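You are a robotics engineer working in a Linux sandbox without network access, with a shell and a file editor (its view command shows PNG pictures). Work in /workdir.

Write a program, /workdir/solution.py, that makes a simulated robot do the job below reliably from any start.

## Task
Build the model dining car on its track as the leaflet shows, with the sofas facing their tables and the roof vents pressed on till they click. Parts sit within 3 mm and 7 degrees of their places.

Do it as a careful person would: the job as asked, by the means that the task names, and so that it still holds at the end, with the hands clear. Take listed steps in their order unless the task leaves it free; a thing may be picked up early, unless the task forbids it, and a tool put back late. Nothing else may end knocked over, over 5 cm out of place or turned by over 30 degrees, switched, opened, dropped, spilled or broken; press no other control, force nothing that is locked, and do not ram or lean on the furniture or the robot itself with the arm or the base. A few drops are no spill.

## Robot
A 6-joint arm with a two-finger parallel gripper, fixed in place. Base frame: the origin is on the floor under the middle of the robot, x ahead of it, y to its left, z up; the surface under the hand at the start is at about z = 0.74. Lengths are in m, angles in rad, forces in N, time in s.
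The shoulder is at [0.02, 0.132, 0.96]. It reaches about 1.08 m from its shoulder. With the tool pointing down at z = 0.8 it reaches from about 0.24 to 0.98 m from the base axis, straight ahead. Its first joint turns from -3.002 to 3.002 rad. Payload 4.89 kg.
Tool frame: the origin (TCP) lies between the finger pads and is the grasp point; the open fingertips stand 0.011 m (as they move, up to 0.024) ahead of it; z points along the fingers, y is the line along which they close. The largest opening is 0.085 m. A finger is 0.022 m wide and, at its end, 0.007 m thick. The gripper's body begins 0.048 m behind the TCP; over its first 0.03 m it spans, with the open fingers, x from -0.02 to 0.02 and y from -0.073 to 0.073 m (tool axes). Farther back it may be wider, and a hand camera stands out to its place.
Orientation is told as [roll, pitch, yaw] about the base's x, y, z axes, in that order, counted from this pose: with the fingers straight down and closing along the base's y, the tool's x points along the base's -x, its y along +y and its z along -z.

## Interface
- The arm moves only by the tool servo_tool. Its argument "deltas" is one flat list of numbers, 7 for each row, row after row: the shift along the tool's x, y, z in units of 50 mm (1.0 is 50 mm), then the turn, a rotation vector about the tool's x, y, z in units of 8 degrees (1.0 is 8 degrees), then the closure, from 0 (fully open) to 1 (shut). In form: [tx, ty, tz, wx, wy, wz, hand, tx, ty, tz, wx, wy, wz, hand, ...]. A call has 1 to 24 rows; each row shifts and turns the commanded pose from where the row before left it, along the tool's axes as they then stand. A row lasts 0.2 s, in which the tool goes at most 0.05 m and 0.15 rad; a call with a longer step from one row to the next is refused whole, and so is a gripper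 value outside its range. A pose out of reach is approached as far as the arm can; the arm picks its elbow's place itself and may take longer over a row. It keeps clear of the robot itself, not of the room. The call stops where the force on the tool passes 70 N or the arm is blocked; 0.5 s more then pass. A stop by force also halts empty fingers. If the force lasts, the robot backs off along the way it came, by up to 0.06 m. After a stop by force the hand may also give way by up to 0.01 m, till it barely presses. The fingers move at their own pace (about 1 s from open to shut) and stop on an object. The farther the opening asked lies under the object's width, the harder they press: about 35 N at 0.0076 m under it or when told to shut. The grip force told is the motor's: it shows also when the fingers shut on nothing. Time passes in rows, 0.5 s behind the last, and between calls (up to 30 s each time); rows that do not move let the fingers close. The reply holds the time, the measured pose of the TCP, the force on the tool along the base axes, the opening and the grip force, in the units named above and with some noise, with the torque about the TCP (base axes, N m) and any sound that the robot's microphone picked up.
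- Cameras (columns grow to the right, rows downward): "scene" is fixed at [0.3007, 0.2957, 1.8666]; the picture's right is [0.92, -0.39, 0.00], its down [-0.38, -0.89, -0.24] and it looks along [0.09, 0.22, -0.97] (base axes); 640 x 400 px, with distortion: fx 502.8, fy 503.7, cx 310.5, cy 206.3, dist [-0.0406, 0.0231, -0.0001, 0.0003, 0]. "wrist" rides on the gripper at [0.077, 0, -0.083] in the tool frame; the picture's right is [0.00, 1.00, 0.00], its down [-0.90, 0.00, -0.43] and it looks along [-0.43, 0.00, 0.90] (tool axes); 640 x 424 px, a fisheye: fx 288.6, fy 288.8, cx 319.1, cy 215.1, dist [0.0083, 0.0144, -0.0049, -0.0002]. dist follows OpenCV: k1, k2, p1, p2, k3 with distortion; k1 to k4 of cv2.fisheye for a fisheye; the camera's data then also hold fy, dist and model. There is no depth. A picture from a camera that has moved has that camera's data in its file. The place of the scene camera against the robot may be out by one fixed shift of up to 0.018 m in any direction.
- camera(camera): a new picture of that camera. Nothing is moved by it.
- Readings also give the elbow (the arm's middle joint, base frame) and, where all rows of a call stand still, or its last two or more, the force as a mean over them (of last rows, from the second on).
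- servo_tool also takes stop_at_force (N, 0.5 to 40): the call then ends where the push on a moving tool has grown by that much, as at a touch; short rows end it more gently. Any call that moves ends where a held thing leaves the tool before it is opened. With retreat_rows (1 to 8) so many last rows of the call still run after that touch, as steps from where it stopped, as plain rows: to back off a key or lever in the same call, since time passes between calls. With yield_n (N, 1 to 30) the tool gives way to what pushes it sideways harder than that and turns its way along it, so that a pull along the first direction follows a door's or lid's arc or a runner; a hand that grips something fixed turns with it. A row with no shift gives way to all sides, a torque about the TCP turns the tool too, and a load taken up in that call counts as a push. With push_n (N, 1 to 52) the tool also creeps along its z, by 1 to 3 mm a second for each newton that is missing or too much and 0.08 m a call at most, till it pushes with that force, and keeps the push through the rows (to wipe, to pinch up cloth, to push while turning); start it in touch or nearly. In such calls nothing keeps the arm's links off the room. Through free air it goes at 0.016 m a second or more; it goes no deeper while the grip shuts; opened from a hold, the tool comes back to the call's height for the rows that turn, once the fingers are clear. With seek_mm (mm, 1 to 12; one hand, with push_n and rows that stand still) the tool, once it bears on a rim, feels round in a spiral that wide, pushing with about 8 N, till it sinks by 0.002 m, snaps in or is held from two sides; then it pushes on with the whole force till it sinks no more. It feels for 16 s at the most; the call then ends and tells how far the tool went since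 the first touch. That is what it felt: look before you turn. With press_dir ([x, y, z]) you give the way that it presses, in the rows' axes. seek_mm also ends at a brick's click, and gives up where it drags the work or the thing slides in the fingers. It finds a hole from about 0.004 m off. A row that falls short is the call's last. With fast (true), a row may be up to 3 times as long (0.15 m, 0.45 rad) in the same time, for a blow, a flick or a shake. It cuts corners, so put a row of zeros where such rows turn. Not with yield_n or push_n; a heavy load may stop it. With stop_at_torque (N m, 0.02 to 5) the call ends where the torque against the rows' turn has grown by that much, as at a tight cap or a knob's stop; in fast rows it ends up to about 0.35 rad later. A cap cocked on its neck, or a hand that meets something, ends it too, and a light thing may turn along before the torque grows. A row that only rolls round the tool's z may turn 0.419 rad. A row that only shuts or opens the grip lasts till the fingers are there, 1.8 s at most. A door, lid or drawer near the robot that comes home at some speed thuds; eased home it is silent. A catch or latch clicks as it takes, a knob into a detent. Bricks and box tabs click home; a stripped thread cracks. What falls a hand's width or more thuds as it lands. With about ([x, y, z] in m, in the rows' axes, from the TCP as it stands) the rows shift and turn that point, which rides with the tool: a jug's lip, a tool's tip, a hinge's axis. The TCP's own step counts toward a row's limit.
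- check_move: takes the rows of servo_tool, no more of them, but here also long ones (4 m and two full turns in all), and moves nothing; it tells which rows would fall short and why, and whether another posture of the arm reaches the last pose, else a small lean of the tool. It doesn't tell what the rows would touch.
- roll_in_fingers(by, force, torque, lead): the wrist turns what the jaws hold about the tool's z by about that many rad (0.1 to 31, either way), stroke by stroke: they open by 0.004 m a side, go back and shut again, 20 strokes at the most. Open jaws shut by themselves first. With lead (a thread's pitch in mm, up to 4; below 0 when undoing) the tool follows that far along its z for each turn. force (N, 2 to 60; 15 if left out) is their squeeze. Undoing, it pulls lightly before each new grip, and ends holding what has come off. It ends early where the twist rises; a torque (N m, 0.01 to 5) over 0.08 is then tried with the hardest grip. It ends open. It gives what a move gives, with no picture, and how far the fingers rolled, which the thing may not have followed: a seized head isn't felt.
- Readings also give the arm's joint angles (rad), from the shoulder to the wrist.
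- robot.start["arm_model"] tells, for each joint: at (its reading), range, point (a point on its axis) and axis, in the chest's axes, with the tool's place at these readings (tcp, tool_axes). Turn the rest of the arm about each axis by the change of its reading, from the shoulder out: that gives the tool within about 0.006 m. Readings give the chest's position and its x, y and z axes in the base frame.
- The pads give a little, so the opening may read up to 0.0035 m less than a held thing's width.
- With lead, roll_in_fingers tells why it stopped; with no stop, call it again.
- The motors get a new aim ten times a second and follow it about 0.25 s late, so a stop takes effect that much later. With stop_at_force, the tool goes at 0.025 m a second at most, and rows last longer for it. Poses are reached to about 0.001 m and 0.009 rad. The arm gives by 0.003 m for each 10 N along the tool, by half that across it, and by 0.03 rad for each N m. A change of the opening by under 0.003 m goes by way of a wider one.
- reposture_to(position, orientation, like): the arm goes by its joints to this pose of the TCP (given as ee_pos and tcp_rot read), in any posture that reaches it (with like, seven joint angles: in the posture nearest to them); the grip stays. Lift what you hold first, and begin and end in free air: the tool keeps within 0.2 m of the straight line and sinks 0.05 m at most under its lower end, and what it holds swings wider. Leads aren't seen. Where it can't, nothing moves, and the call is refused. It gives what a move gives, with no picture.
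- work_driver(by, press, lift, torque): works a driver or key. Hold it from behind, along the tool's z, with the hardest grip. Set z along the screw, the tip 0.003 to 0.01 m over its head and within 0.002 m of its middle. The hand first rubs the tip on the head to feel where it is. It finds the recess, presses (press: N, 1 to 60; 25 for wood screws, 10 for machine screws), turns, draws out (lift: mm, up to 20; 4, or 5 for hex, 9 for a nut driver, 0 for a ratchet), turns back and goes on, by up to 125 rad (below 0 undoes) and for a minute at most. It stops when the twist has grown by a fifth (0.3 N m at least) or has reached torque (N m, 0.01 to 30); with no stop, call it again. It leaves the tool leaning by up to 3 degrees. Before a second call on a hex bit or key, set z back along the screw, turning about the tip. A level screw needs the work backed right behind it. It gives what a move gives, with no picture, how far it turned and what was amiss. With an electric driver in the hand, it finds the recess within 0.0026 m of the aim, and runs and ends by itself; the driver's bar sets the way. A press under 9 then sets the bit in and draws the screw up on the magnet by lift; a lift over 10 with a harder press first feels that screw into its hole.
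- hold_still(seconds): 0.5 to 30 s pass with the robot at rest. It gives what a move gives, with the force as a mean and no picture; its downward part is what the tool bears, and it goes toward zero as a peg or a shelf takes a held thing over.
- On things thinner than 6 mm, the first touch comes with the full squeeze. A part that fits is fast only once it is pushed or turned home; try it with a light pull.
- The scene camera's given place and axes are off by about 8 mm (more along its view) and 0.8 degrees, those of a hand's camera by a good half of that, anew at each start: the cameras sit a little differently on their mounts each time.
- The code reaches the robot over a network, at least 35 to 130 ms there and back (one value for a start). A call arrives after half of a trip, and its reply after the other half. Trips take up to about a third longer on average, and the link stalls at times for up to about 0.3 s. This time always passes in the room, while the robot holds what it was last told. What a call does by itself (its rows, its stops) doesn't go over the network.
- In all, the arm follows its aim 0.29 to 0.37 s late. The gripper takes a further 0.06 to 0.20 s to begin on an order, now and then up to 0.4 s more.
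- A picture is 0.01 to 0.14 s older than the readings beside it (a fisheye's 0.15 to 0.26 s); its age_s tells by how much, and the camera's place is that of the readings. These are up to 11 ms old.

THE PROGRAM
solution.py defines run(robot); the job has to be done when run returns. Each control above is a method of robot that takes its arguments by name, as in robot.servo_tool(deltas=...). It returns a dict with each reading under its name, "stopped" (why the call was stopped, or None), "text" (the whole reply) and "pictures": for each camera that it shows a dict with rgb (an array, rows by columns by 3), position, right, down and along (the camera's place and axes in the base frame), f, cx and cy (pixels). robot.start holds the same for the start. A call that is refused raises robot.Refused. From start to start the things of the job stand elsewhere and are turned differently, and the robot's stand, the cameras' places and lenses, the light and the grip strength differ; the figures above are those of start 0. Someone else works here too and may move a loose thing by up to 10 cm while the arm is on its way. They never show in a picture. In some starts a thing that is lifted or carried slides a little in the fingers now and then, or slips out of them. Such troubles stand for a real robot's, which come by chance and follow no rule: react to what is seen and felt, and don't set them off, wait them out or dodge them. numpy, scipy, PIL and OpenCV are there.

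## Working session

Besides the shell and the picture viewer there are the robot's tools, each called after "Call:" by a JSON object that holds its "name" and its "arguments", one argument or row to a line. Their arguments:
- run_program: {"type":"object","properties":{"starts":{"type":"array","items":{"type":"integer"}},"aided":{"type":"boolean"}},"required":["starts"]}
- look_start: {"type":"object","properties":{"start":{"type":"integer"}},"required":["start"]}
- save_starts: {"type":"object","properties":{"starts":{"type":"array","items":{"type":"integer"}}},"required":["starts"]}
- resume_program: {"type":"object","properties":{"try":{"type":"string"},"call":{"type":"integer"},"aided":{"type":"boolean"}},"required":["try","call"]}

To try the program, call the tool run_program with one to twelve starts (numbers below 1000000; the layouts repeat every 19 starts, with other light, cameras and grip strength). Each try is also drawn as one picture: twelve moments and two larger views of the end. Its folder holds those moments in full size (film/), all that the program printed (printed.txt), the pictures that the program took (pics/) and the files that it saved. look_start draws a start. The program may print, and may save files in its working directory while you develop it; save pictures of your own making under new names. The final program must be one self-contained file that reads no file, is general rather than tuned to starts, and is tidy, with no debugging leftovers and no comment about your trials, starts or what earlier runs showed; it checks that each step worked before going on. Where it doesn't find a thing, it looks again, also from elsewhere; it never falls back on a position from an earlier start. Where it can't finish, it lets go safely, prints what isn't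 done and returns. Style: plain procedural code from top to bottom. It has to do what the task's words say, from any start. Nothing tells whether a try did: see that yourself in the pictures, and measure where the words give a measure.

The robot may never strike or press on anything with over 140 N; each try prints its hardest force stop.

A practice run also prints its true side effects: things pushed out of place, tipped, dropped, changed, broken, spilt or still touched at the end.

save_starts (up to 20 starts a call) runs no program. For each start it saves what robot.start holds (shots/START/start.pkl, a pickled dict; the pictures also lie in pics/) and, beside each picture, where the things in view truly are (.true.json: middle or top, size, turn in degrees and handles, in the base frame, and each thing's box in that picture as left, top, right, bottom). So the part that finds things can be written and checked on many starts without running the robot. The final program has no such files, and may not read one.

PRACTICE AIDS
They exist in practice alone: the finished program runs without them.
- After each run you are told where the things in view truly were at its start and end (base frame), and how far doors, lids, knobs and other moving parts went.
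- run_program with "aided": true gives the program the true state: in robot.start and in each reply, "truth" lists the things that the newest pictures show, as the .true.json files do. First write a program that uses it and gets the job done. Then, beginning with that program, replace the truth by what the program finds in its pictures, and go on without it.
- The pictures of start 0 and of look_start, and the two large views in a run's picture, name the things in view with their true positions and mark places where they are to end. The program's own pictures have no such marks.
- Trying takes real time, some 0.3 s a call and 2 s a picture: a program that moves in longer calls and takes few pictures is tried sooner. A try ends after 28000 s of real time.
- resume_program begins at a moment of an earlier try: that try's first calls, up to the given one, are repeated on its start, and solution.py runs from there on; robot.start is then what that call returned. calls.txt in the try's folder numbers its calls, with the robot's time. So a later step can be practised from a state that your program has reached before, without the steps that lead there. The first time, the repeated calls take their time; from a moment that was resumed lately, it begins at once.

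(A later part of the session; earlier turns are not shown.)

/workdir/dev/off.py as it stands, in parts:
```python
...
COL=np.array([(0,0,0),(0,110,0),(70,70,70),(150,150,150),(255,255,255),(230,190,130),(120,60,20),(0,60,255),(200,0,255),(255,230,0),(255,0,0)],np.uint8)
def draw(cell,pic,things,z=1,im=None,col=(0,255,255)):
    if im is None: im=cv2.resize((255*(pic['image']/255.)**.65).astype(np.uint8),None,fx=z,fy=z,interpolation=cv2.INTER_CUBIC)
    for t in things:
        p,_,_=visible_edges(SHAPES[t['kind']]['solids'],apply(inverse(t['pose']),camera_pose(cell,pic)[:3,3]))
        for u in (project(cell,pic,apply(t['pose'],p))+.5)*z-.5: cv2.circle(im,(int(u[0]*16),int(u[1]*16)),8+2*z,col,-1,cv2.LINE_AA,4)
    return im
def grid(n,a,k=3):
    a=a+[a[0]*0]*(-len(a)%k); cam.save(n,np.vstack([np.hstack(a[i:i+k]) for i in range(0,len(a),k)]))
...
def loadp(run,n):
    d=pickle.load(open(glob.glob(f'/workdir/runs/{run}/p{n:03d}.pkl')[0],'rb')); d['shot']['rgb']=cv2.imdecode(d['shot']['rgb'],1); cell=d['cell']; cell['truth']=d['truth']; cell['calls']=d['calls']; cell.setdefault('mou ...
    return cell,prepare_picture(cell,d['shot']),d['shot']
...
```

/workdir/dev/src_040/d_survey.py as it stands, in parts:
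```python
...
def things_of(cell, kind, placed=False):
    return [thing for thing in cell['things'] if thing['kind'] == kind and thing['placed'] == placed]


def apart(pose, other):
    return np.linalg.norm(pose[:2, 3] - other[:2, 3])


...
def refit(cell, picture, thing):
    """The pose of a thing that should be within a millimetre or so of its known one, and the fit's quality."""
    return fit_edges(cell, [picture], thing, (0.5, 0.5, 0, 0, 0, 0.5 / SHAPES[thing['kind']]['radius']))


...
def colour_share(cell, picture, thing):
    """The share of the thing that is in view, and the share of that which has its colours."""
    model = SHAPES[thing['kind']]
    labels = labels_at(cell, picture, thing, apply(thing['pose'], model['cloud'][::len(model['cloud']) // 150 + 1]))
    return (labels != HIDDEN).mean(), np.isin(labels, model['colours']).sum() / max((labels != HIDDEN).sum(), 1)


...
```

```bash
cd /workdir; cat dev/src/b_vision.py dev/src/z_debug.py; cat dev/brief.sh
```

```text
# ---------------------------------------------------------------- pictures

# Colour, then log(red / green), log(blue / green) and log(brightness), all against the table's.
PALETTE = np.array([
    (GREEN, 0.0, 0.0, 0.0), (GREEN, 0.03, 0.0, -0.7),
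    (DARK, 0.23, 0.29, -0.5), (DARK, 0.2, 0.22, -1.0), (DARK, 0.1, 0.06, -1.6),
    (GREY, 0.23, 0.24, 0.05), (WHITE, 0.25, 0.19, 0.6),
    (TAN, 0.45, -0.05, 0.25), (TAN, 0.46, -0.13, -0.15),
    (BROWN, 0.48, 0.07, -0.45), (BROWN, 0.4, 0.16, -0.15), (BROWN, 0.45, -0.25, -1.1),
    (BLUE, -0.05, 0.63, -0.4), (BLUE, -0.24, 0.55, -1.0), (BLUE, 0.03, 0.5, 0.0),
    (PURPLE, 0.72, 0.78, -0.7), (PURPLE, 0.45, 0.54, 0.0), (PURPLE, 0.56, 0.57, -1.3),
    (BRASS, 0.45, -0.5, 0.2), (BRASS, 0.42, -0.85, -0.6),
    (RED, 1.25, 0.1, -0.6), (RED, 0.85, 0.12, -0.1)])


def colour_labels(cell, image):
    logs = np.log(cv2.GaussianBlur(image, (0, 0), 0.7) + 4)
    tones = np.dstack([logs[..., 0] - logs[..., 1], logs[..., 2] - logs[..., 1], logs.mean(2)])
    greenish = (tones[..., 0] < -0.08) & (tones[..., 1] < -0.2) & (image[..., 1] > 55)
    if greenish.mean() > 0.03:
        cell['table tone'] = np.median(tones[greenish], axis=0)
    tones = (tones - cell['table tone']) * (1, 1, 0.3)
    samples = PALETTE[:, 1:] * (1, 1, 0.3)
    nearest = ((samples ** 2).sum(1) - 2 * tones @ samples.T).argmin(2)
    return PALETTE[nearest, 0].astype(np.uint8)


def given_pose(shot):
    pose = at(*np.array(shot['position']) * 1000)
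    pose[:3, :3] = Rotation.from_matrix(np.array([shot['right'], shot['down'], shot['along']]).T).as_matrix()
    return pose


def prepare_picture(cell, shot):
    """A hand camera's picture with its colour labels; what the hand covers is HIDDEN."""
    image, given = shot['rgb'].astype(np.float32), given_pose(shot)
    picture = dict(image=image, given=given, tool=given @ inverse(cell['mount']), hand=hand_solids(cell['gap'])[:7],
                   focal=np.array([shot['f'], shot['fy']]), centre=np.array([shot['cx'], shot['cy']]),
                   dist=shot['dist'], labels=colour_labels(cell, image))
    rows, columns = np.indices(image.shape[:2])
    hidden = (np.hypot(columns - shot['cx'], rows - shot['cy']) > 1.08 * shot['f']).astype(np.uint8)
    for part in picture['hand']:
        outline = np.linspace(part['ends'][:, 0], part['ends'][:, 1], 6).reshape(-1, 3)
        pixels = project(cell, picture, apply(picture['tool'], outline))
        cv2.fillConvexPoly(hidden, cv2.convexHull(pixels.astype(np.int32)), 1)
    picture['labels'][cv2.dilate(hidden, np.ones((5, 5))) > 0] = HIDDEN
    return picture


def camera_pose(cell, picture):
    return picture['given'] @ cell['camera fix']


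def fisheye(picture, points):
    off_axis = np.hypot(points[:, 0], points[:, 1]) + 1e-9
    angle = np.arctan2(off_axis, points[:, 2])
    bent = angle * np.polyval([*picture['dist'][3::-1], 1], np.minimum(angle, 1.5) ** 2)
    return points[:, :2] * (bent / off_axis)[:, None] * picture['focal'] + picture['centre']


def project(cell, picture, points):
    return fisheye(picture, apply(inverse(camera_pose(cell, picture)), points))


def plan_view(cell, picture, low, high, z, step):
    """The picture's labels on the level plane at z, between two corners."""
    x, y = np.meshgrid(np.arange(low[0], high[0], step), np.arange(low[1], high[1], step))
    pixels = project(cell, picture, np.c_[x.ravel(), y.ravel(), np.full(x.size, z)])
    return cv2.remap(picture['labels'], pixels.reshape(*x.shape, 2).astype(np.float32), None,
                     cv2.INTER_NEAREST, borderValue=HIDDEN)


# ---------------------------------------------------------------- finding things by their outlines

def match_outline(cell, picture, kind, poses, reach):
    """Slide each pose level by up to reach till its outline covers the part's colours best.

    Returns (overlap, share of table around it, pose) for each pose, the best first.
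    """
    model = SHAPES[kind]
    eye = camera_pose(cell, picture)[:3, 3]
    z = apply(poses[0], model['corners'])[:, 2].min() + 10
    step = 0.5 + model['radius'] / 80
    outlines = []
    for pose in poses:
        rays = [apply(pose, part['corners']) - eye for part in model['outline']]
        outlines.append([eye[:2] + ray[:, :2] * (z - eye[2]) / np.minimum(ray[:, 2:], -30) for ray in rays])
    extent = np.vstack([points for outline in outlines for points in outline])
    low, high = extent.min(0) - 9 * step, extent.max(0) + 9 * step
    if (high - low).max() > 700 * step:
        return []
    labels = plan_view(cell, picture, low - reach, high + reach, z, step)
    own, table, seen = (layer.astype(np.float32) for layer in
                        (np.isin(labels, model['colours']), labels == GREEN, labels != HIDDEN))
    matches = []
    for pose, outline in zip(poses, outlines):
        inside = np.zeros(((high - low) / step).astype(int)[::-1], np.float32)
        for points in outline:
            cv2.fillConvexPoly(inside, cv2.convexHull(((points - low) / step * 8).astype(np.int32)), 1, shift=3)
        ring = cv2.dilate(inside, np.ones((15, 15))) - inside
        covered, area, spill = (cv2.matchTemplate(layer, mask, cv2.TM_CCORR)
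                                for layer, mask in ((own, inside), (seen, inside), (own, ring)))
        overlap = covered / (area + spill + 0.25 * (inside.sum() - area) + 1)
        row, column = np.unravel_index(overlap.argmax(), overlap.shape)
        around = np.s_[row:row + ring.shape[0], column:column + ring.shape[1]]
        on_table = (table[around] * ring).sum() / ((seen[around] * ring).sum() + 1)
        matches.append((overlap[row, column], on_table, at(column * step - reach, row * step - reach) @ pose))
    return sorted(matches, key=lambda match: -match[0])


def colour_blobs(cell, picture, kind):
    """Where on the table the picture shows about enough of the part's main colour."""
    model = SHAPES[kind]
    eye = camera_pose(cell, picture)[:3, 3]
    span = 1.7 * (eye[2] - cell['table'])
    step = span / 300
    labels = plan_view(cell, picture, eye - span, eye + span, cell['table'] + min(model['height'] / 2, 25), step)
    mask = np.isin(labels, model['main']).astype(np.uint8)
    join = int(model['radius'] / 12 / step) * 2 + 1
    mask = cv2.morphologyEx(cv2.morphologyEx(mask, cv2.MORPH_CLOSE, np.ones((join, join))),
                            cv2.MORPH_OPEN, np.ones((join + 2, join + 2)))
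    _, blobs, stats, centres = cv2.connectedComponentsWithStats(mask)
    footprint = np.prod(np.ptp(model['corners'][:, :2], axis=0)) / step ** 2
    rim = cv2.dilate(blobs.astype(np.uint16), np.ones((9, 9))) * (mask == 0)
    beside_table = (np.bincount(rim[labels == GREEN], minlength=len(stats))
                    > 0.2 * np.bincount(rim[labels != HIDDEN], minlength=len(stats)))
    sized = (stats[:, 4] > 0.25 * footprint) & (stats[:, 4] < 5 * footprint)
    return eye[:2] - span + centres[1:][(sized & beside_table)[1:]] * step


# ---------------------------------------------------------------- measuring things by their edges

def visible_edges(solids, eye):
    """Points about 2.5 pixels apart on the edges that show from eye, their directions and weights.

    The edges of the grey steel rails are left out: their glints would mislead.
    """
    ends, normals = (np.vstack([part[key] for part in solids if part['colour'] != GREY])
                     for key in ('ends', 'normals'))
    facing = np.einsum('ekj,ej->ek', normals, eye - ends[:, 0]) > 0
    sharp = (normals[:, 0] * normals[:, 1]).sum(1) < 0.5
    ends = ends[(facing[:, 0] != facing[:, 1]) | (facing.all(1) & sharp)]
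    lengths = np.linalg.norm(ends[:, 1] - ends[:, 0], axis=1)
    counts = (115 * lengths / np.linalg.norm(ends.mean(1) - eye, axis=1) + 0.7).astype(int)
    edge = np.repeat(np.arange(len(ends)), counts)
    share = (np.arange(len(edge)) - (np.cumsum(counts) - counts)[edge] + 0.5) / counts[edge]
    points = ends[edge, 0] + share[:, None] * (ends[edge, 1] - ends[edge, 0])
    along = (ends[edge, 1] - ends[edge, 0]) / lengths[edge, None]
    aside = np.cross(points - eye, along) * 0.0003
    (depth_a, colour_a, normal_a), (depth_b, colour_b, normal_b) = (
        cast(solids, eye, points - eye + aside * s) for s in BOTH)
    depth_a, depth_b = np.minimum(depth_a, 9), np.minimum(depth_b, 9)
    plain = (colour_a == colour_b) & ((normal_a * normal_b).sum(1) > 0.6) & (abs(depth_a - depth_b) < 0.02)
    shows = (np.maximum(depth_a, depth_b) > 0.995) & ~plain
    return points[shows], along[shows], np.where(colour_a == colour_b, 0.5, 1.0)[shows]


def unobstructed(cell, picture, thing, points):
    """Which points the hand and the other things leave in view."""
    eye = camera_pose(cell, picture)[:3, 3]
    clear = np.ones(len(points), bool)
    others = [(SHAPES[other['kind']]['solids'], other['pose']) for other in cell['things'] if other is not thing]
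    for solids, pose in [(picture['hand'], picture['tool']), *others]:
        origin = apply(inverse(pose), eye)
        rays = apply(inverse(pose), points) - origin
        corners = np.vstack([part['corners'] for part in solids])
        with np.errstate(divide='ignore', invalid='ignore'):
            slabs = np.sort([(corners.min(0) - origin) / rays, (corners.max(0) - origin) / rays], axis=0)
        close = clear & (slabs[0].max(1) < np.minimum(slabs[1].min(1), 1))
        if close.any():
            clear[close] = cast(solids, origin, rays[close])[0] > 0.995
    return clear


def find_edges(cell, picture, thing, pose, reach):
    """For points on the thing's edges, the edge that the picture shows within reach pixels."""
    eye = camera_pose(cell, picture)[:3, 3]
    points, along, weights = visible_edges(SHAPES[thing['kind']]['solids'], apply(inverse(pose), eye))
    pixels = project(cell, picture, apply(pose, points))
    use = ((pixels > 5) & (pixels < np.array(picture['labels'].shape[::-1]) - 6)).all(1)
    use &= np.linalg.norm((pixels - picture['centre']) / picture['focal'], axis=1) < 1.02
    use[use] = unobstructed(cell, picture, thing, apply(pose, points[use]))
    if use.sum() < 8:
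        return None
    points, pixels, weights = points[use], pixels[use], weights[use]
    tangents = project(cell, picture, apply(pose, points + 0.05 * along[use])) - pixels
    tangents /= np.linalg.norm(tangents, axis=1, keepdims=True)
    normals = tangents[:, ::-1] * (-1, 1)
    offsets = np.arange(-reach - 1.5, reach + 1.6, 0.5)
    lines = pixels[:, None] + offsets[:, None] * normals[:, None]
    profile = sum(cv2.remap(picture['image'], (lines + s * tangents[:, None]).astype(np.float32), None,
                            cv2.INTER_CUBIC) for s in (-1, 0, 1)) / 3
    slope = np.linalg.norm(profile[:, 3:] - profile[:, :-3], axis=2)
    offsets = offsets[1:-4] + 0.75
    before, here, after = slope[:, :-2], slope[:, 1:-1], slope[:, 2:]
    merit = ((here > before) & (here >= after)) * np.sqrt(here) * np.exp(-0.5 * (offsets / reach) ** 2)
    best = np.arange(len(points)), merit.argmax(1)
    found = offsets[best[1]] + 0.25 * (before - after)[best] / np.minimum((before + after - 2 * here)[best], -1e-3)
    strength = np.clip((here[best] - 4) / 20, 0, 1) * (merit[best] > 0)
    return dict(picture=picture, points=points, normals=normals, weights=weights * strength,
                targets=pixels + np.clip(found, -2 * reach, 2 * reach)[:, None] * normals)


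def edge_errors(cell, edges, pose, frame):
    """Pixel errors, and how they change as the thing moves in frame and as the camera fix does."""
    picture = edges['picture']
    camera = camera_pose(cell, picture)
    seen = apply(inverse(camera) @ pose, edges['points'])
    errors, *nudged = (((fisheye(picture, seen + nudge) - edges['targets']) * edges['normals']).sum(1)
                       for nudge in np.vstack([np.zeros(3), 0.01 * np.eye(3)]))
    gradient = (np.array(nudged) - errors).T / 0.01
    framed = gradient @ camera[:3, :3].T @ frame[:3, :3]
    levers = apply(inverse(frame) @ pose, edges['points'])
    return errors, np.hstack([framed, np.cross(levers, framed), -gradient, -np.cross(seen, gradient)])


def adjust_pose(cell, edge_sets, pose, frame, spread, moved, scale):
    """Move the pose, and with twelve spreads the camera fix too, onto the edges found."""
    stiffness = 1 / (np.array(spread) + 1e-7) ** 2
    strength = np.concatenate([edges['weights'] for edges in edge_sets])
    for _ in range(2):
        errors, slopes = map(np.concatenate, zip(*(edge_errors(cell, edges, pose, frame) for edges in edge_sets)))
        slopes, change = slopes[:, :len(spread)], np.zeros(len(spread))
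        for widen in (4, 2, 1, 1, 1):
            weighted = slopes.T * strength / (1 + ((errors + slopes @ change) / (scale * widen)) ** 2)
            change = -np.linalg.solve(weighted @ slopes + np.diag(stiffness), weighted @ errors + stiffness * moved)
        pose = frame @ rigid(change[:3], change[3:6]) @ inverse(frame) @ pose
        if len(spread) > 6:
            cell['camera fix'] = cell['camera fix'] @ rigid(change[6:9], change[9:])
        moved = moved + change
    on_edge = np.minimum(4 * strength, 1) * (abs(errors + slopes @ change) < 0.7)
    return pose, moved, on_edge.mean()


def fit_edges(cell, pictures, thing, spread, reaches=(3, 2, 1.5), frame=None):
    """The thing's pose that fits its edges best, and the share of its edges that then show.

    spread tells how far it may shift and turn along the axes of frame; these are the
    base's axes at the thing's own origin unless given.
    """
    pose, moved, quality = thing['pose'], np.zeros(len(spread)), 0.0
    frame = at(*pose[:3, 3]) if frame is None else frame
    for reach in reaches:
        edge_sets = [edges for picture in pictures if (edges := find_edges(cell, picture, thing, pose, reach))]
        if not edge_sets:
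            return thing['pose'], 0.0
        pose, moved, quality = adjust_pose(cell, edge_sets, pose, frame, spread, moved, max(0.3, reach / 5))
    return pose, quality





# ================= dev hooks (not in the final program)
import pickle as _pk, time as _tm, traceback as _tb
np.set_printoptions(precision=2, suppress=True, linewidth=220)
_D = dict(n=0, calls=0, t0=_tm.time(), truth=None, cell=None, clock=0, step=-1)
_NAME = dict(floor='carriage floor', sofa='model sofa', table='model table', counter='model counter', end='carriage end', wall='window wall', roof='carriage roof', vent='roof vent')
def _xya(p): return np.array([p[0, 3], p[1, 3], p[2, 3], np.degrees(heading(p[:3, 0]))])
def _v6(p): return np.r_[p[:3, 3], turn_of(p) * 1000]
_F = open('log.txt', 'w')
def LOG(*a): print('[%d %.0fs]' % (_D['calls'], _D['clock']), *a, flush=True, file=_F)
def _state(cell): return {k: v for k, v in cell.items() if k != 'robot'}
def REPORT(cell):
    LOG('fix', _v6(cell['camera fix']), cell['reading offset'], cell['mount'][:3, 3], 'table %.2f' % cell['table'], 'real %.0f' % (_tm.time() - _D['t0']))
    for t in sorted(cell['things'], key=lambda t: t['kind']): print('   ', t['kind'], _xya(t['pose']), '%.2f' % t.get('score', 0), t['placed'], file=_F)
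class _Robot:
    def __init__(s, r): s.r = r; s.start = r.start; s.Refused = r.Refused
    def __getattr__(s, n):
        f = getattr(s.r, n)
        def g(**k):
            try: q = f(**k)
            except s.Refused as e:
                LOG('REFUSED', e); _D['calls'] += 1; raise
            _D['calls'] += 1; _D['clock'] = q.get('clock', _D['clock'])
            if q.get('truth'): _D['truth'] = q['truth']
            if n != 'camera':
                if q.get('stopped') and (_D.get('seat') is None or 'as was asked' not in q['stopped']): LOG('STOPPED', q['stopped'], q['wrist_force'])
                if q.get('heard'): LOG('SOUND', q.get('heard'))
            return q
        return g
_note = note_reading
def note_reading(cell, reply): _D['cell'] = cell; _note(cell, reply)
_prep = prepare_picture
def prepare_picture(cell, shot):
    _D['n'] += 1; s = dict(shot); s['rgb'] = cv2.imencode('.png', shot['rgb'])[1]
    _pk.dump(dict(shot=s, cell=_state(cell), truth=_D['truth'], calls=_D['calls']), open('p%03d.pkl' % _D['n'], 'wb'))
    return _prep(cell, shot)
_upd = update_things
def update_things(cell, picture):
    b = {id(t): t for t in cell['things']}; t0 = _tm.time(); _upd(cell, picture); a = {id(t): t for t in cell['things']}
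    f = lambda t: '%s(%.0f,%.0f,%.0f|%.2f)' % (t['kind'], *_xya(t['pose'])[[0, 1, 3]], t.get('score', 0))
    LOG('p%03d' % _D['n'], _xya(cell['tool']).round(), '%.1fs' % (_tm.time() - t0), *['+' + f(t) for i, t in a.items() if i not in b], *['-' + f(t) for i, t in b.items() if i not in a])
_run = run
RESUME = None
DROPS = None
def run(robot):
    robot = _Robot(robot)
    _D['rng'] = np.random.default_rng(int(robot.start['pictures']['wrist']['rgb'].sum()) if 'wrist' in (robot.start.get('pictures') or {}) else 1)
    _D['drops'] = list(DROPS(_D['rng'])) if DROPS else []
    if _D['drops']: LOG('test drops at steps', _D['drops'])
    try:
        return _run(robot)
    except Exception: LOG('CRASH', _tb.format_exc()); raise
    finally: REPORT(_D['cell'])
def _done(c): return sum(t['placed'] and t['kind'] in GUIDES for t in c['things'])
def _wrap(name, before=None, after=None):
    f = globals()[name]
    def g(cell, *a, **k):
        b = before(cell, *a) if before else None
        r = f(cell, *a, **k)
        if after: after(cell, r, b, *a)
        return r
    globals()[name] = g
def _near(t):
    return min([x for x in _D['truth'] or [] if x['name'] == _NAME.get(t['kind'], t['kind'])], key=lambda x: np.linalg.norm(np.array(x['centre']) * 1000 - t['pose'][:3, 3]), default=None)
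def _truth(t):
    x = _near(t)
    if not x: return ''
    k = SHAPES[t['kind']]['corners']; mid = apply(t['pose'], (k.min(0) + k.max(0)) / 2)
    return 'TRUE d %s yaw %s tilt %s' % ((np.array(x['centre']) * 1000 - mid).round(1), x['yaw'], x['tilt'])
def _tilt(p): return 'tilt %.0f' % np.degrees(np.arccos(np.clip(p[2, 2], -1, 1)))
def _bi(c, k, p):
    if _D['step'] == STEPS.index((k, p)): return
    i = _D['step'] = STEPS.index((k, p)); LOG('===== step', i, k, p, 'real %.0f' % (_tm.time() - _D['t0']))
    _pk.dump(dict(cell=_state(c), calls=_D['calls'], n=_D['n']), open('s%02d.pkl' % i, 'wb'))
_try = try_part
def try_part(cell, kind, place):
    _bi(cell, kind, place); _D['seat'] = None; _D['all'] = False; _D['tries'] = _D.get('tries', 0) + 1
    _pk.dump(dict(cell=_state(cell), calls=_D['calls'], n=_D['n']), open('t%02d.pkl' % _D['tries'], 'wb'))
    try: return _try(cell, kind, place)
    except Mishap as e: LOG('MISHAP', kind, e, '(next t%02d)' % (_D['tries'] + 1), 'tool', _xya(cell['tool']), 'line', [f.name for f in _tb.extract_tb(e.__traceback__)][2:]); raise
_wrap('prepare', None, lambda c, r, b: REPORT(c))
_wrap('find_part', None, lambda c, t, b, *a: LOG('found', t['kind'], _xya(t['pose']), _tilt(t['pose']), _truth(t)))
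_wrap('locate', lambda c, *a: (_tm.time(), _D['n']), lambda c, t, b, k, p: LOG('LOCATE p%03d-%03d %.0fs' % (b[1] + 1, _D['n'], _tm.time() - b[0]), _xya(p), '->', (_xya(t['pose']), _tilt(t['pose']), t['score'], _truth(t)) if t else None))
_wrap('best_grip', lambda c, *a: _tm.time(), lambda c, r, b, t, g: g and not (c['held'] and c['held']['kind'] == 'wall') and LOG('grip of %d' % len(g), '%.1fs' % (_tm.time() - b), None if r is None else ('SHIFT' if r['rest'] is not None else 'SCOOP' if len(r['way']) > 1 else 'fit', np.degrees(yaw_and_tilt(r['pose'] @ r['way'][0])).round().tolist(), r['width'], r['opening'], r['tool'][:3, 3], 'cost %.1f' % r['cost'], 'stretch %.0f' % stretch(r['pose'] @ r['way'][0]))))
_wrap('set_down', lambda c: c['held'], lambda c, r, t: LOG('set down', _xya(t['pose']), _tilt(t['pose']), 'track', apply(inverse(c['track']['pose']), t['pose'][:3, 3])))
_wrap('pick_up', None, lambda c, r, b, t, g: LOG('pick p%03d' % _D['n'], 'gap %.1f' % c['gap'], 'F', c['force'], _v6(t['in hand'] @ g['tool']), _truth(t)))
def _am(c, r, b, p):
    t = c['held']; d = _v6(t['in hand'] @ inverse(b))
    x = _near(t); k = SHAPES[t['kind']]['corners']; mid = apply(t['pose'], (k.min(0) + k.max(0)) / 2)
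    LOG('in hand p%03d' % _D['n'], d, 'gap %.1f' % c['gap'], 'SLID' if abs(d[2]) > 1 else '', 'TRUE d %s tilt %s' % (p['tool'][:3, :3].T @ (np.array(x['centre']) * 1000 - mid), x['tilt']) if x else '')
_wrap('measure_in_hand', lambda c, p: c['held']['in hand'], _am)
_wrap('measure_car', lambda c, p: [(t, t['pose']) for t in c['things']], lambda c, r, b, p: LOG('car p%03d' % _D['n'], *['%s %s' % (t['kind'], _v6(inverse(q) @ t['pose'])[[0, 1, 5]]) for t, q in b if t['pose'] is not q]))
def _bw(c, seat, top): _D['seat'] = seat; return c['held']['in hand']
def _aw(c, r, b, *a): _D['seat'] = None; LOG('level wall', _v6(c['held']['in hand'] @ inverse(b)))
_wrap('level_wall', _bw, _aw)
def _bl(c, seat, e): _D['seat'] = _D['last seat'] = seat; LOG('hover', _v6(inverse(seat) @ c['held']['pose']), _truth(c['held']))
def _al(c, r, b, *a): _D['seat'] = None; LOG('lower ->', '%.2f' % r)
_wrap('lower', _bl, _al)
_wrap('press_home', lambda c: _D.update(seat=_D['last seat']), lambda c, r, b: _al(c, r, b))
def _af(c, r, b, *a):
    s = _D.get('seat')
    if s is not None and c['held']: LOG('    ', _v6(inverse(s) @ c['held']['pose']), 'F', s[:3, :3].T @ c['force'], 'M', s[:3, :3].T @ c['moment'], '' if r else 'stop')
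_wrap('follow', None, _af)
def _as(c, r, b, t, place):
    LOG('CHECK p%03d' % _D['n'], t['kind'], r, 'vs seat', _v6(inverse(seat_of(c, t['kind'], place)) @ t['pose'])[[0, 1, 5]], _truth(t))
_wrap('sits_well', None, _as)
_wrap('draw_out', lambda c: c['held']['pose'], lambda c, r, b: apart(b, c['held']['pose']) > 2 and LOG('DRAWN OUT', c['held']['pose'][:3, 3] - b[:3, 3]))
_wrap('ways_out', None, lambda c, r, b, *a: LOG('way out', r[0]))
def _ad(c, r, b, t): _D['all'] = False; LOG('DRAGGED', t['kind'], _xya(t['pose']), '->', _xya(c['lost'][t['kind']]), '%.0fs' % (_tm.time() - b))
_wrap('drag_clear', lambda c, t: _D.update(all=True) or _tm.time(), _ad)
_wrap('follow', None, lambda c, r, b, *a: _D.get('all') and LOG('  at', _xya(c['tool']), np.degrees(yaw_and_tilt(c['tool'])).round(), 'F', c['force'], 'gap %.1f' % c['gap'], r))
_wrap('pick_up', lambda c, t, g: _D.update(all=t['kind'] == 'wall' and t['pose'][2, 2] < 0.9), lambda c, *a: _D.update(all=False))
_insert = insert
def insert(cell, kind, place):
    if _D['step'] in _D['drops']:
        _D['drops'].remove(_D['step']); rows = int(_D['rng'].integers(5, 15))
        goal = at(z=GUIDES[kind][0] + 12) @ seat_of(cell, kind, place) @ inverse(cell['held']['in hand'])
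        real = follow
        def partial(cell, poses, **k):
            globals()['follow'] = real
            n = int(_D['rng'].integers(4, len(poses))); m = max(n - 12, 0)
            if m: real(cell, poses[:m], rest=0)
            leg = poses[m:n + 1]; p = poses[n - 2] @ cell['held']['in hand']
            LOG('TEST DROP', kind, _xya(p), 'track', apply(inverse(cell['track']['pose']), p[:3, 3]), n, len(poses))
            steps = [inverse(a) @ b for a, b in zip([cell['aim'], *leg], leg)]
            wide = float(np.clip(1 - (cell['gap'] + 12) / 85.3, 0, 1))
            rows = [[*s[:3, 3] / 50, *turn_of(s) / np.radians(8), wide if i >= len(steps) - 3 else 1.0] for i, s in enumerate(steps)]
            note_reading(cell, cell['robot'].servo_tool(deltas=np.ravel(rows).tolist()))
            set_opening(cell, 0); raise Mishap('test drop failed')
        globals()['follow'] = partial
        travel(cell, goal)
    return _insert(cell, kind, place)

_wrap('check_furniture', lambda c, p: len(steps_left(c)), lambda c, r, b, p: b != len(steps_left(c)) and LOG('UNDONE p%03d' % _D['n'], steps_left(c)[0]))
_wrap('make_room', lambda c, t, s: LOG('MAKE ROOM', t['kind'], apply(inverse(c['track']['pose']), t['pose'][:3, 3])) or _pk.dump(dict(cell=_state(c), thing=t), open('m%02d.pkl' % _D['tries'], 'wb')))
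#!/bin/bash
# brief.sh RUN FROMSTEP [n]: the log without the fine print
sed -n "/step $2 /,\$p" /workdir/runs/$1/log.txt | grep -v "^\[[0-9 s]*\]     \|^    \|\] car p\|\] p[0-9]* .*s$\|force on the tool changed" | sed 's/np.float64//; s/array//g; s/; the commanded.*//' | cut -c1-190 | head -${3:-40}
```

```bash
cd /workdir; grep -n "===== step" runs/040_start129/log.txt | tail -3; grep -n "TEST DROP" runs/040_start129/log.txt; S=$(grep "===== step" runs/040_start129/log.txt | tail -1 | sed 's/.*step \([0-9]*\) .*/\1/'); dev/brief.sh 040_start129 $S 90
```

```text
124:[218 493s] ===== step 3 counter (0, 0, 53, 0) real 425
137:[240 534s] ===== step 4 table (72, 0, 53, 0) real 463
150:[262 576s] ===== step 5 table (-72, 0, 53, 0) real 498
60:[92 203s] TEST DROP bogie [387.48 582.38 794.23 -41.13] track [-138.2   -29.16   53.63] 11 12
155:[275 599s] TEST DROP table [346.02 548.28 798.65   1.77] track [-143.34  -82.59   58.04] 18 33
[262 576s] ===== step 5 table (-72, 0, 53, 0) real 498
[265 582s] found table [293.7  634.61 740.6   67.32] tilt 0 TRUE d [ 0.3  0.4 -1.2] yaw -112.0 tilt 0
[265 582s] grip of 24 0.0s ('fit', [67.0, 0.0], 36, 47, ([ 0.  ,  0.  , 29.92]), 'cost 1.0', 'stretch 565')
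[274 597s] pick p066 gap 35.9 F [-0.17  0.08  0.24] [-0.2   0.    0.58  0.    2.01  0.  ] TRUE d [-0.7  1.1 -0.2] yaw -113.0 tilt 0
[275 599s] TEST DROP table [346.02 548.28 798.65   1.77] track [-143.34  -82.59   58.04] 18 33
[277 604s] MISHAP table it slipped out of the fingers (next t13) tool [353.04 536.44 829.4  172.44] line ['insert', 'travel', 'partial', 'set_opening', 'g', 'g', 'follow', 'note_reading', 'n
[286 625s] p070 [389. 506. 900.   4.] 0.3s +roof(655,552,135|1.45) -roof(655,553,134|1.21)
[286 625s] LOCATE p067-070 24s [353.31 536.46 798.9   -7.56] -> (([368.21, 498.65, 746.06,  80.81]), 'tilt 69', (1.4826210975204541), 'TRUE d [-0.8  0.6 -0.9] yaw -99.0 tilt 71')
[286 625s] found table [368.21 498.65 746.06  80.81] tilt 69 TRUE d [-0.8  0.6 -0.9] yaw -99.0 tilt 71
[286 625s] grip of 2360 0.6s ('SHIFT', [-87.0, 15.0], 36, (53.6), ([-16.92,  -0.  ,  26.93]), 'cost 12.8', 'stretch 548')
[291 645s] MISHAP table it could not be taken (next t14) tool [370.04 522.64 794.5   93.48] line ['g', 'g', 'pick_up']
[302 671s] LOCATE p072-075 27s [368.21 498.65 746.06  80.81] -> (([368.06, 498.24, 746.18,  81.09]), 'tilt 72', (1.5838929858603779), 'TRUE d [-0.6  0.8 -0.4] yaw -99.0 tilt 71')
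[302 671s] found table [368.06 498.24 746.18  81.09] tilt 72 TRUE d [-0.6  0.8 -0.4] yaw -99.0 tilt 71
[302 671s] grip of 2490 0.6s ('SHIFT', [-86.0, 15.0], 36, (53.6), ([-18.29,  -0.  ,  26.13]), 'cost 13.2', 'stretch 548')
[307 688s] MISHAP table it could not be taken (next t15) tool [369.74 522.84 793.2   93.94] line ['g', 'g', 'pick_up']
[318 714s] LOCATE p077-080 30s [368.06 498.24 746.18  81.09] -> (([368.04, 498.17, 746.42,  78.73]), 'tilt 73', (1.5738292442501902), 'TRUE d [-0.5  0.8 -0.6] yaw -99.0 tilt 71')
[318 714s] found table [368.04 498.17 746.42  78.73] tilt 73 TRUE d [-0.5  0.8 -0.6] yaw -99.0 tilt 71
[318 714s] grip of 2410 0.7s ('SHIFT', [-86.0, 15.0], 36, (53.6), ([-18.48,  -0.  ,  26.01]), 'cost 13.0', 'stretch 545')
[323 733s] MISHAP table it could not be taken (next t16) tool [368.54 523.54 793.6   93.88] line ['g', 'g', 'pick_up']
[334 759s] p085 [389. 507. 899.   5.] 0.3s +roof(657,553,133|1.11) -roof(655,552,135|1.45)
[334 759s] LOCATE p082-085 26s [368.04 498.17 746.42  78.73] -> (([368.16, 498.27, 746.51,  82.5 ]), 'tilt 74', (1.5031070390680585), 'TRUE d [-0.9  0.7 -0.5] yaw -99.0 tilt 71')
[334 759s] found table [368.16 498.27 746.51  82.5 ] tilt 74 TRUE d [-0.9  0.7 -0.5] yaw -99.0 tilt 71
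[334 759s] grip of 2405 0.5s ('SHIFT', [-87.0, 15.0], 36, (53.6), ([-18.76,  -0.  ,  25.73]), 'cost 12.7', 'stretch 550')
[339 778s] MISHAP table it could not be taken (next t17) tool [370.14 523.24 793.    93.03] line ['g', 'g', 'pick_up']
[350 803s] p090 [387. 495. 898. -29.] 0.6s +roof(652,556,135|1.57) -roof(657,553,133|1.11)
[350 803s] LOCATE p087-090 25s [368.16 498.27 746.51  82.5 ] -> (([367.98, 497.93, 746.77,  80.44]), 'tilt 75', (1.5208042705758695), 'TRUE d [-0.5  0.9 -0.6] yaw -99.0 tilt 71')
[350 803s] found table [367.98 497.93 746.77  80.44] tilt 75 TRUE d [-0.5  0.9 -0.6] yaw -99.0 tilt 71
[350 803s] grip of 2505 0.6s ('SHIFT', [-86.0, 15.0], 36, (49.6), ([-18.81,  -0.  ,  25.4 ]), 'cost 13.3', 'stretch 546')
[355 821s] MISHAP table it could not be taken (next t18) tool [370.44 522.74 793.5   93.88] line ['g', 'g', 'pick_up']
[366 847s] LOCATE p092-095 26s [367.98 497.93 746.77  80.44] -> (([367.87, 498.03, 746.36,  80.5 ]), 'tilt 74', (1.5206884540205219), 'TRUE d [-0.5  0.9 -0.4] yaw -99.0 tilt 71')
[366 847s] found table [367.87 498.03 746.36  80.5 ] tilt 74 TRUE d [-0.5  0.9 -0.4] yaw -99.0 tilt 71
[366 847s] grip of 2450 0.6s ('SHIFT', [-86.0, 15.0], 36, (53.6), ([-18.76,  -0.  ,  25.74]), 'cost 12.9', 'stretch 547')
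[372 867s] MISHAP table it could not be taken (next t19) tool [369.74 522.24 792.9   93.6 ] line ['g', 'g', 'pick_up']
[382 891s] LOCATE p097-100 24s [367.87 498.03 746.36  80.5 ] -> (([368.32, 498.76, 746.17,  82.41]), 'tilt 68', (1.5360229886634973), 'TRUE d [-0.9  0.5 -1.1] yaw -99.0 tilt 71')
[382 891s] found table [368.32 498.76 746.17  82.41] tilt 68 TRUE d [-0.9  0.5 -1.1] yaw -99.0 tilt 71
[382 891s] grip of 2360 0.6s ('SHIFT', [-86.0, 15.0], 36, (53.6), ([-23.73,  -0.  ,  25.59]), 'cost 13.1', 'stretch 546')
[387 909s] MISHAP table it could not be taken (next t20) tool [370.24 517.54 795.2   94.17] line ['g', 'g', 'pick_up']
[398 935s] LOCATE p102-105 27s [368.32 498.76 746.17  82.41] -> (([367.88, 498.15, 746.27,  82.36]), 'tilt 72', (1.5471723324981133), 'TRUE d [-0.4  0.8 -0.5] yaw -99.0 tilt 71')
[398 935s] found table [367.88 498.15 746.27  82.36] tilt 72 TRUE d [-0.4  0.8 -0.5] yaw -99.0 tilt 71
[398 935s] grip of 2495 0.8s ('SHIFT', [-86.0, 15.0], 36, (53.6), ([-25.33,  -0.  ,  24.06]), 'cost 13.9', 'stretch 545')
[403 953s] MISHAP table it could not be taken (next t21) tool [369.84 518.24 794.5   94.11] line ['g', 'g', 'pick_up']
[414 979s] LOCATE p107-110 29s [367.88 498.15 746.27  82.36] -> (([367.79, 498.11, 746.22, -98.26]), 'tilt 73', (1.5335585044940132), 'TRUE d [-0.3  0.9 -0.4] yaw -99.0 tilt 71')
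[414 979s] found table [367.79 498.11 746.22 -98.26] tilt 73 TRUE d [-0.3  0.9 -0.4] yaw -99.0 tilt 71
[414 979s] grip of 2475 0.6s ('SHIFT', [-86.0, 15.0], 36, (53.6), ([25.27,  0.  , 24.29]), 'cost 14.0', 'stretch 545')
[419 996s] MISHAP table it could not be taken (next t22) tool [368.44 518.04 794.6   94.  ] line ['g', 'g', 'pick_up']
[429 1021s] LOCATE p112-115 26s [367.79 498.11 746.22 -98.26] -> (([368.29, 498.57, 746.05, -98.71]), 'tilt 68', (1.5341179224616277), 'TRUE d [-0.8  0.7 -1. ] yaw -99.0 tilt 71')
[429 1021s] found table [368.29 498.57 746.05 -98.71] tilt 68 TRUE d [-0.8  0.7 -1. ] yaw -99.0 tilt 71
[429 1021s] grip of 2375 0.6s ('SHIFT', [-86.0, 15.0], 36, (53.6), ([23.63,  0.  , 25.88]), 'cost 13.2', 'stretch 545')
[434 1039s] MISHAP table it could not be taken (next t23) tool [369.44 518.64 795.    93.88] line ['g', 'g', 'pick_up']
[444 1064s] LOCATE p117-120 25s [368.29 498.57 746.05 -98.71] -> (([368.15, 498.26, 746.14, -98.75]), 'tilt 71', (1.4780187988970888), 'TRUE d [-0.7  0.8 -0.6] yaw -99.0 tilt 71')
[444 1064s] found table [368.15 498.26 746.14 -98.75] tilt 71 TRUE d [-0.7  0.8 -0.6] yaw -99.0 tilt 71
[444 1064s] grip of 2440 0.7s ('SHIFT', [-86.0, 15.0], 36, (53.6), ([24.61,  0.  , 24.96]), 'cost 13.7', 'stretch 544')
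[449 1082s] MISHAP table it could not be taken (next t24) tool [369.24 517.74 795.    94.  ] line ['g', 'g', 'pick_up']
[460 1109s] LOCATE p122-125 23s [368.15 498.26 746.14 -98.75] -> (([367.87, 498.15, 746.25, -99.37]), 'tilt 73', (1.5396329792864796), 'TRUE d [-0.4  0.8 -0.4] yaw -99.0 tilt 71')
[460 1109s] found table [367.87 498.15 746.25 -99.37] tilt 73 TRUE d [-0.4  0.8 -0.4] yaw -99.0 tilt 71
[460 1109s] grip of 2440 0.6s ('SHIFT', [-86.0, 15.0], 36, (49.6), ([18.57,  0.  , 26.16]), 'cost 13.9', 'stretch 547')
[465 1126s] MISHAP table it could not be taken (next t25) tool [369.94 524.14 793.3   93.88] line ['g', 'g', 'pick_up']
[475 1150s] LOCATE p127-130 26s [367.87 498.15 746.25 -99.37] -> (([ 368.44,  498.42,  746.19, -100.03]), 'tilt 68', (1.4821316190817482), 'TRUE d [-0.9  0.8 -1.1] yaw -99.0 tilt 71')
[475 1150s] found table [ 368.44  498.42  746.19 -100.03] tilt 68 TRUE d [-0.9  0.8 -1.1] yaw -99.0 tilt 71
[475 1150s] grip of 2365 0.7s ('SHIFT', [-86.0, 15.0], 36, (53.6), ([23.74,  0.  , 25.78]), 'cost 13.3', 'stretch 543')
[480 1169s] MISHAP table it could not be taken (next t26) tool [369.74 518.84 795.3   93.71] line ['g', 'g', 'pick_up']
[481 1172s] fix [-1.11 -1.19 -1.2  -5.09 -0.03  0.58] [ 0.14 -0.56  0.  ] [ 76.86   0.1  -83.11] table 740.60 real 1028
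```

```bash
cd /workdir; cat dev/src/d_tumbled.py; cat dev/off.py; cat /tmp/v2.py
```

```text
# ---------------------------------------------------------------- finding a part that has fallen

def main_colours(kind):
    """What a part's main body may look like: a white one is grey in the shade."""
    return [WHITE, GREY] if WHITE in SHAPES[kind]['main'] else SHAPES[kind]['main']


def stray_view(cell, picture, kind):
    """The picture with its shadows weakened, and with known things of the kind's main colour HIDDEN."""
    image, labels = picture['image'], picture['labels'].copy()
    colours = [WHITE, GREY, DARK] if WHITE in SHAPES[kind]['main'] else SHAPES[kind]['main']
    for thing in cell['things']:
        if colour_share(cell, picture, thing)[0]:
            alike = None if thing['kind'] == 'leaflet' else colours
            labels[silhouette(cell, picture, thing, alike, margin=3)] = HIDDEN
    grey = image.mean(2, keepdims=True)
    return dict(picture, labels=labels, image=150 * (image - grey) / (grey + 13) + image / 2)


def stray_patches(cell, view, kind, point):
    """The patches of the kind's main colour, as their points on the level plane through the point, nearest first."""
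    model = SHAPES[kind]
    span = 1.2 * (camera_pose(cell, view)[2, 3] - point[2]) + model['radius']
    step = span / 350
    labels = plan_view(cell, view, point - span, point + span, point[2], step)
    mask = np.isin(labels, main_colours(kind)).astype(np.uint8)
    speck, join = (np.ones((2 * int(size / step) + 3,) * 2) for size in (model['radius'] / 100, model['radius'] / 2.5))
    mask = cv2.morphologyEx(mask, cv2.MORPH_OPEN, speck)
    count, patches = cv2.connectedComponents(cv2.morphologyEx(mask, cv2.MORPH_CLOSE, join[:21, :21]))
    patches = [point[:2] - span + np.argwhere(patches == i)[:, ::-1] * step for i in range(1, count)]
    sides = np.sort(np.ptp(model['corners'], axis=0))
    patches = [patch for patch in patches if len(patch) * step ** 2 > 0.25 * sides[0] * sides[2]
               and np.ptp(patch, axis=0).max() < 3.5 * sides[2]]
    return sorted(patches, key=lambda patch: np.linalg.norm(patch.mean(0) - point[:2]))


def grazing_planes(eye, patch, z):
    """Planes through the eye that touch the patch from all sides, as normals and offsets."""
    angles = np.arange(16) * np.pi / 8
    directions = np.c_[np.cos(angles), np.sin(angles)]
    normals = np.c_[directions * (eye[2] - z), ((patch - eye[:2]) @ directions.T).max(0)]
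    normals /= np.linalg.norm(normals, axis=1, keepdims=True)
    return np.c_[normals, normals @ eye]


def likely_poses(cell, views, kind, spot):
    """Some quite different poses in which the part covers the stray patch at the spot, and little else."""
    model = SHAPES[kind]
    planes = [grazing_planes(camera_pose(cell, view)[:3, 3], patch, spot[2])
              for view in views for patch in stray_patches(cell, view, kind, spot)[:1]]
    if len(planes) < 2:
        return []
    normals, offsets = np.vstack(planes)[:, :3], np.vstack(planes)[:, 3]
    body = np.vstack([part['corners'] for part in model['solids'] if part['colour'] in model['main']])
    corners = body[ConvexHull(body).vertices]
    middle, half = (body.max(0) + body.min(0)) / 2, np.ptp(body, axis=0) / 2
    outline = corners[np.unique((corners @ Rotation.random(40, random_state=0).apply((1, 0, 0)).T).argmax(0))]
    outline = np.vstack([outline * (share, 1, 1) for share in ((1, 0.6, 0.2) if half[0] > 50 else (1,))]) - middle
    costs = [sum(cv2.distanceTransform(off.astype(np.uint8), cv2.DIST_L2, 3).clip(0, 25) / 2 for off in (
        ~np.isin(view['labels'], [HIDDEN, *main_colours(kind)]), view['labels'] == GREEN)) for view in views]

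    def misfit(turns, shifts):
        points = shifts[:, None] + outline @ turns.inv().as_matrix()
        total = (offsets - (points @ normals.T).max(1)).clip(0).mean(1)
        total += (cell['table'] - points[..., 2].min(1)).clip(0) / 2
        for view, cost in zip(views, costs):
            pixels = project(cell, view, points.reshape(-1, 3)).reshape(len(points), -1, 2).astype(np.float32)
            total += cv2.remap(cost, pixels, None, cv2.INTER_LINEAR).mean(1) / len(views)
        return total

    turns, poses = Rotation.random(3000, random_state=0), []
    shifts = (offsets - (outline @ turns.inv().as_matrix() @ normals.T).max(1)) @ np.linalg.pinv(normals).T
    errors, random = misfit(turns, shifts), np.random.default_rng(0)
    for _ in range(12):
        turn, shift = turns[errors.argmin()], shifts[errors.argmin()]
        errors[(turns * turn.inv()).magnitude() < 0.7] = np.inf
        spread = np.diag([*np.full(3, model['radius'] / 8), 0.2, 0.2, 0.2]) ** 2
        for _ in range(25):
            nudges = random.multivariate_normal(np.zeros(6), spread, 150)
            best = nudges[misfit(turn * Rotation.from_rotvec(nudges[:, 3:]), shift + nudges[:, :3]).argsort()[:15]]
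            turn, shift = turn * Rotation.from_rotvec(best.mean(0)[3:]), shift + best.mean(0)[:3]
            spread = 0.25 * spread + 0.75 * best.T @ best / len(best)
        poses.append(rigid(shift, turn.as_rotvec()) @ at(*-middle))
    return poses


def turned_over(kind, pose):
    """The part about the same middle, turned by quarter turns; a long one by half turns."""
    corners = np.vstack([part['corners'] for part in SHAPES[kind]['solids'] if part['colour'] in SHAPES[kind]['main']])
    middle = (corners.min(0) + corners.max(0)) / 2
    turns = Rotation.create_group('O' if SHAPES[kind]['radius'] < 35 else 'D2').as_rotvec()
    return [pose @ rigid(middle, turn) @ at(*-middle) for turn in turns]


def laid_flat(cell, kind, pose):
    """The pose nearest to this one in which the part rests on one of its sides on the table."""
    corners, axis = SHAPES[kind]['corners'], abs(pose[2, :3]).argmax()
    turn = Rotation.align_vectors([(0, 0, np.sign(pose[2, axis]))], [pose[:3, axis]])[0]
    middle = apply(pose, corners.mean(0))
    flat = rigid(middle, turn.as_rotvec()) @ at(*-middle) @ pose
    return at(z=cell['table'] - (flat[2, 3] if flat[2, 2] > 0.9 else apply(flat, corners)[:, 2].min())) @ flat


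def colour_match(cell, view, thing):
    """The share of the thing in view that shows its main colour just where its shape has that."""
    model = SHAPES[thing['kind']]
    points = model['cloud'][len(model['corners']):]
    points = points[::len(points) // 300 + 1]
    eye = apply(inverse(thing['pose']), camera_pose(cell, view)[:3, 3])
    labels = labels_at(cell, view, thing, apply(thing['pose'], points))
    expected = cast(model['solids'], eye, points - eye)[1]
    agree = np.isin(expected, model['main']) == np.isin(labels, main_colours(thing['kind']))
    return agree[labels != HIDDEN].sum() / ((labels != HIDDEN).sum() + 1)


def judged(cell, views, kind, pose, spread, bonus=1.0):
    """The part as it fits the views near this pose, with a score that is low if they don't bear it out."""
    thing = dict(kind=kind, pose=pose, placed=False)
    for reaches in ((6, 4), (3, 2, 1.5)):
        thing['pose'], quality = fit_edges(cell, views, thing, spread, reaches)
    overlap, match = (np.mean([measure(cell, view, thing) for view in views])
                      for measure in (colour_overlap, colour_match))
    sunk = cell['table'] - apply(thing['pose'], SHAPES[kind]['corners'])[:, 2].min()
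    on_its_head = kind == 'wall' and thing['pose'][2, 2] < -0.9
    floats = sunk < -3.2 and all(gap_between(thing, other) > 3.2 for other in cell['things'])
    weight = bonus - 0.12 * on_its_head - 0.15 * floats if quality > 0.45 and overlap > 0.33 and sunk < 4 else 0.5
    return dict(thing, pose=at(z=max(sunk, 0)) @ thing['pose'], score=weight * (quality + (overlap + match) / 2))


def best_fit(cell, views, kind, last_pose, poses):
    """The part in the pose, near one of these, that the views bear out best.

    It counts as a little likelier that it lies as it last did, or flat on the table.
    """
    turn = 3 / SHAPES[kind]['radius']
    free, level = (3, 3, 3, 0.1, 0.1, turn), (3, 3, 0, 0, 0, turn)
    options = [judged(cell, views, kind, last_pose, free, 1.05)]
    options += [judged(cell, views, kind, pose, free) for pose in poses]
    for option in sorted(options, key=lambda thing: -thing['score'])[:1 if turn > 0.05 else 3]:
        options += [judged(cell, views, kind, pose, free) for pose in turned_over(kind, option['pose'])]
    for option in sorted(options, key=lambda thing: -thing['score'])[:8]:
        options.append(judged(cell, views, kind, laid_flat(cell, kind, option['pose']), level, 1.1))
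    return max(options, key=lambda thing: thing['score'])


def nearest_of(cell, kind, pose, within=20):
    near = [thing for thing in things_of(cell, kind) if apart(thing['pose'], pose) < within]
    return min(near, key=lambda thing: apart(thing['pose'], pose), default=None)


def locate(cell, kind, last_pose):
    """Look from three sides for a part that may lie any way up near this pose, and add it to the things."""
    point = np.append(last_pose[:2, 3], cell['table'] + 20)
    picture = overview(cell, point)
    patches = stray_patches(cell, stray_view(cell, picture, kind), kind, point)[:3] if picture else []
    finds = [(dict(score=0), [])]
    for spot in [*(np.append(patch.mean(0), point[2]) for patch in patches), point]:
        yaws = neutral_yaw(spot) + 0.4 * np.sin(2 * cell['tries']) + np.array([0, 0.4, -0.4])
        pictures = [look_from(cell, views_of(spot, 125 + 0.7 * SHAPES[kind]['radius'], yaws + turn, (0.15, 0.5, -0.5)))
                    for turn in (-2.1, 0, 2.1)]
        if pictures := list(filter(None, pictures)):
            views = [stray_view(cell, picture, kind) for picture in pictures]
            finds.append((best_fit(cell, views, kind, last_pose, likely_poses(cell, views, kind, spot)), pictures))
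            if finds[-1][0]['score'] > 1.3:
                break
    thing, pictures = max(finds, key=lambda find: find[0]['score'])
    if thing['score'] < 1:
        return None
    if kind == 'vent':
        thing['pose'] = thing['pose'] @ at(yaw=heading(thing['pose'][2]))
    cell['things'].append(thing)
    for picture in pictures:
        update_things(cell, picture)
    return nearest_of(cell, kind, thing['pose'])


# offline helpers: loads the program's source into this namespace
import sys,time,glob,pickle,json; sys.path.insert(0,'/workdir/dev')
for _f in sorted(glob.glob('/workdir/dev/src/[a-y]*.py')): exec(compile(open(_f).read(),_f,'exec'))
import cam
np.set_printoptions(precision=2,suppress=True,linewidth=200)
FIX0=rigid((.12,.29,-6.45),(-2.4e-3,-6.37e-3,3.44e-3))
def toolof(r):
    t=at(*np.array(r['ee_pos'])*1000); t[:3,:3]=Rotation.from_euler('xyz',r['tcp_rot']).as_matrix()@np.diag([-1,1,-1]); return t
MOUNT=rigid((77,0,-83),np.array([-348.6,-348.8,1543.8])/1000)
def newcell(r,fix=np.eye(4),gap=85): return {'mount':MOUNT,'held':None,'tool':toolof(r),'gap':gap,'camera fix':fix,'table':740.,'things':[],'table tone':np.array([-.2,-.35,4.4])}
COL=np.array([(0,0,0),(0,110,0),(70,70,70),(150,150,150),(255,255,255),(230,190,130),(120,60,20),(0,60,255),(200,0,255),(255,230,0),(255,0,0)],np.uint8)
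def draw(cell,pic,things,z=1,im=None,col=(0,255,255)):
    if im is None: im=cv2.resize((255*(pic['image']/255.)**.65).astype(np.uint8),None,fx=z,fy=z,interpolation=cv2.INTER_CUBIC)
    for t in things:
        p,_,_=visible_edges(SHAPES[t['kind']]['solids'],apply(inverse(t['pose']),camera_pose(cell,pic)[:3,3]))
        for u in (project(cell,pic,apply(t['pose'],p))+.5)*z-.5: cv2.circle(im,(int(u[0]*16),int(u[1]*16)),8+2*z,col,-1,cv2.LINE_AA,4)
    return im
def grid(n,a,k=3):
    a=a+[a[0]*0]*(-len(a)%k); cam.save(n,np.vstack([np.hstack(a[i:i+k]) for i in range(0,len(a),k)]))
def xya(p): return np.array([p[0,3],p[1,3],p[2,3],np.degrees(heading(p[:3,0]))])
KIND={'bogie':'bogie','carriage floor':'floor','model sofa':'sofa','model table':'table','model counter':'counter','carriage end':'end','window wall':'wall','carriage roof':'roof','roof vent':'vent'}
def loadp(run,n):
    d=pickle.load(open(glob.glob(f'/workdir/runs/{run}/p{n:03d}.pkl')[0],'rb')); d['shot']['rgb']=cv2.imdecode(d['shot']['rgb'],1); cell=d['cell']; cell['truth']=d['truth']; cell['calls']=d['calls']; cell.setdefault('mount',MOUNT)
    return cell,prepare_picture(cell,d['shot']),d['shot']
def v6(p): return np.r_[p[:3,3],turn_of(p)*1000]
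def errdraw(cell,pic,thing,pose=None,z=3,box=None,size=600):
    pose=thing['pose'] if pose is None else pose
    e=find_edges(cell,pic,thing,pose,1.5); r,_=edge_errors(cell,e,pose,pose); uv=project(cell,pic,apply(pose,e['points']))
    ctr=(uv.min(0)+uv.max(0))/2 if box is None else np.array(box)
    if z is None: z=size/(np.ptp(uv,axis=0).max()+24)
    M=np.array([[z,0,size/2-z*ctr[0]],[0,z,size/2-z*ctr[1]]])
    im=cv2.warpAffine((255*(pic['image']/255.)**.6).astype(np.uint8),M,(size,size),flags=cv2.INTER_CUBIC)
    for u,x,w in zip(uv,r,e['weights']):
        p=M@[*u,1]; cv2.circle(im,(int(p[0]*16),int(p[1]*16)),20,(0,0,255) if w<0.1 else (0,255,255) if abs(x)<0.4 else (255,0,0),-1,cv2.LINE_AA,4)
    return im
exec(open('/workdir/dev/off.py').read())
def raw(run,n):
    c,p,_=loadp(run,n); im=(255*(p['image']/255.)**.65).astype(np.uint8); cv2.putText(im,f'{run[4:]} p{n}',(10,20),0,.6,(255,255,0),2); return im
if __name__=='__main__':
    grid('/tmp/a.png',[raw(sys.argv[1]+'_start'+a.split(':')[0],int(a.split(':')[1])) for a in sys.argv[2:]],3)
```

```bash
cd /workdir; cat > /tmp/k1.py <<'E'
exec(open('/workdir/dev/off.py').read())
ims=[]
for n in (71,76,101):
    c,p,_=loadp('040_start129',n)
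    t=min(things_of(c,'table'),key=lambda t:apart(t['pose'],p['tool']))
    pose,q=refit(c,p,t); print(n,q,colour_share(c,p,t))
    ims.append(draw(c,p,[t])); 
    ims.append(COL[p['labels']])
c,p,_=loadp('040_start129',69); 
grid('/tmp/a.png',ims,2)
E
OMP_NUM_THREADS=1 python /tmp/k1.py; grep -n "STOPPED" runs/040_start129/log.txt | cut -c1-220
```

```text
71 0.5485474584902835 (np.float64(1.0), np.float64(0.2))
76 0.8121764249567475 (np.float64(1.0), np.float64(0.15384615384615385))
101 0.6671998175911438 (np.float64(1.0), np.float64(0.23846153846153847))
38:[52 115s] STOPPED stopped in row 8: the held thing left the tool; the commanded pose is now the measured one [-0.2, -0.5, 0.2]
68:[110 252s] STOPPED stopped in row 1: the force on the tool passed its limit at 70 N (the readings are from after the stop); the commanded pose is now the measured one [-0.2, -0.8, 1.3]
80:[138 318s] STOPPED stopped in row 18: the force on the tool changed by as much as was asked; the commanded pose now lies on the row's line, as far along as the tool got [-0.7, -0.9, 0.8]
90:[166 382s] STOPPED stopped in row 12: the force on the tool changed by as much as was asked; the commanded pose now lies on the row's line, as far along as the tool got [-0.1, -0.7, 1.0]
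```

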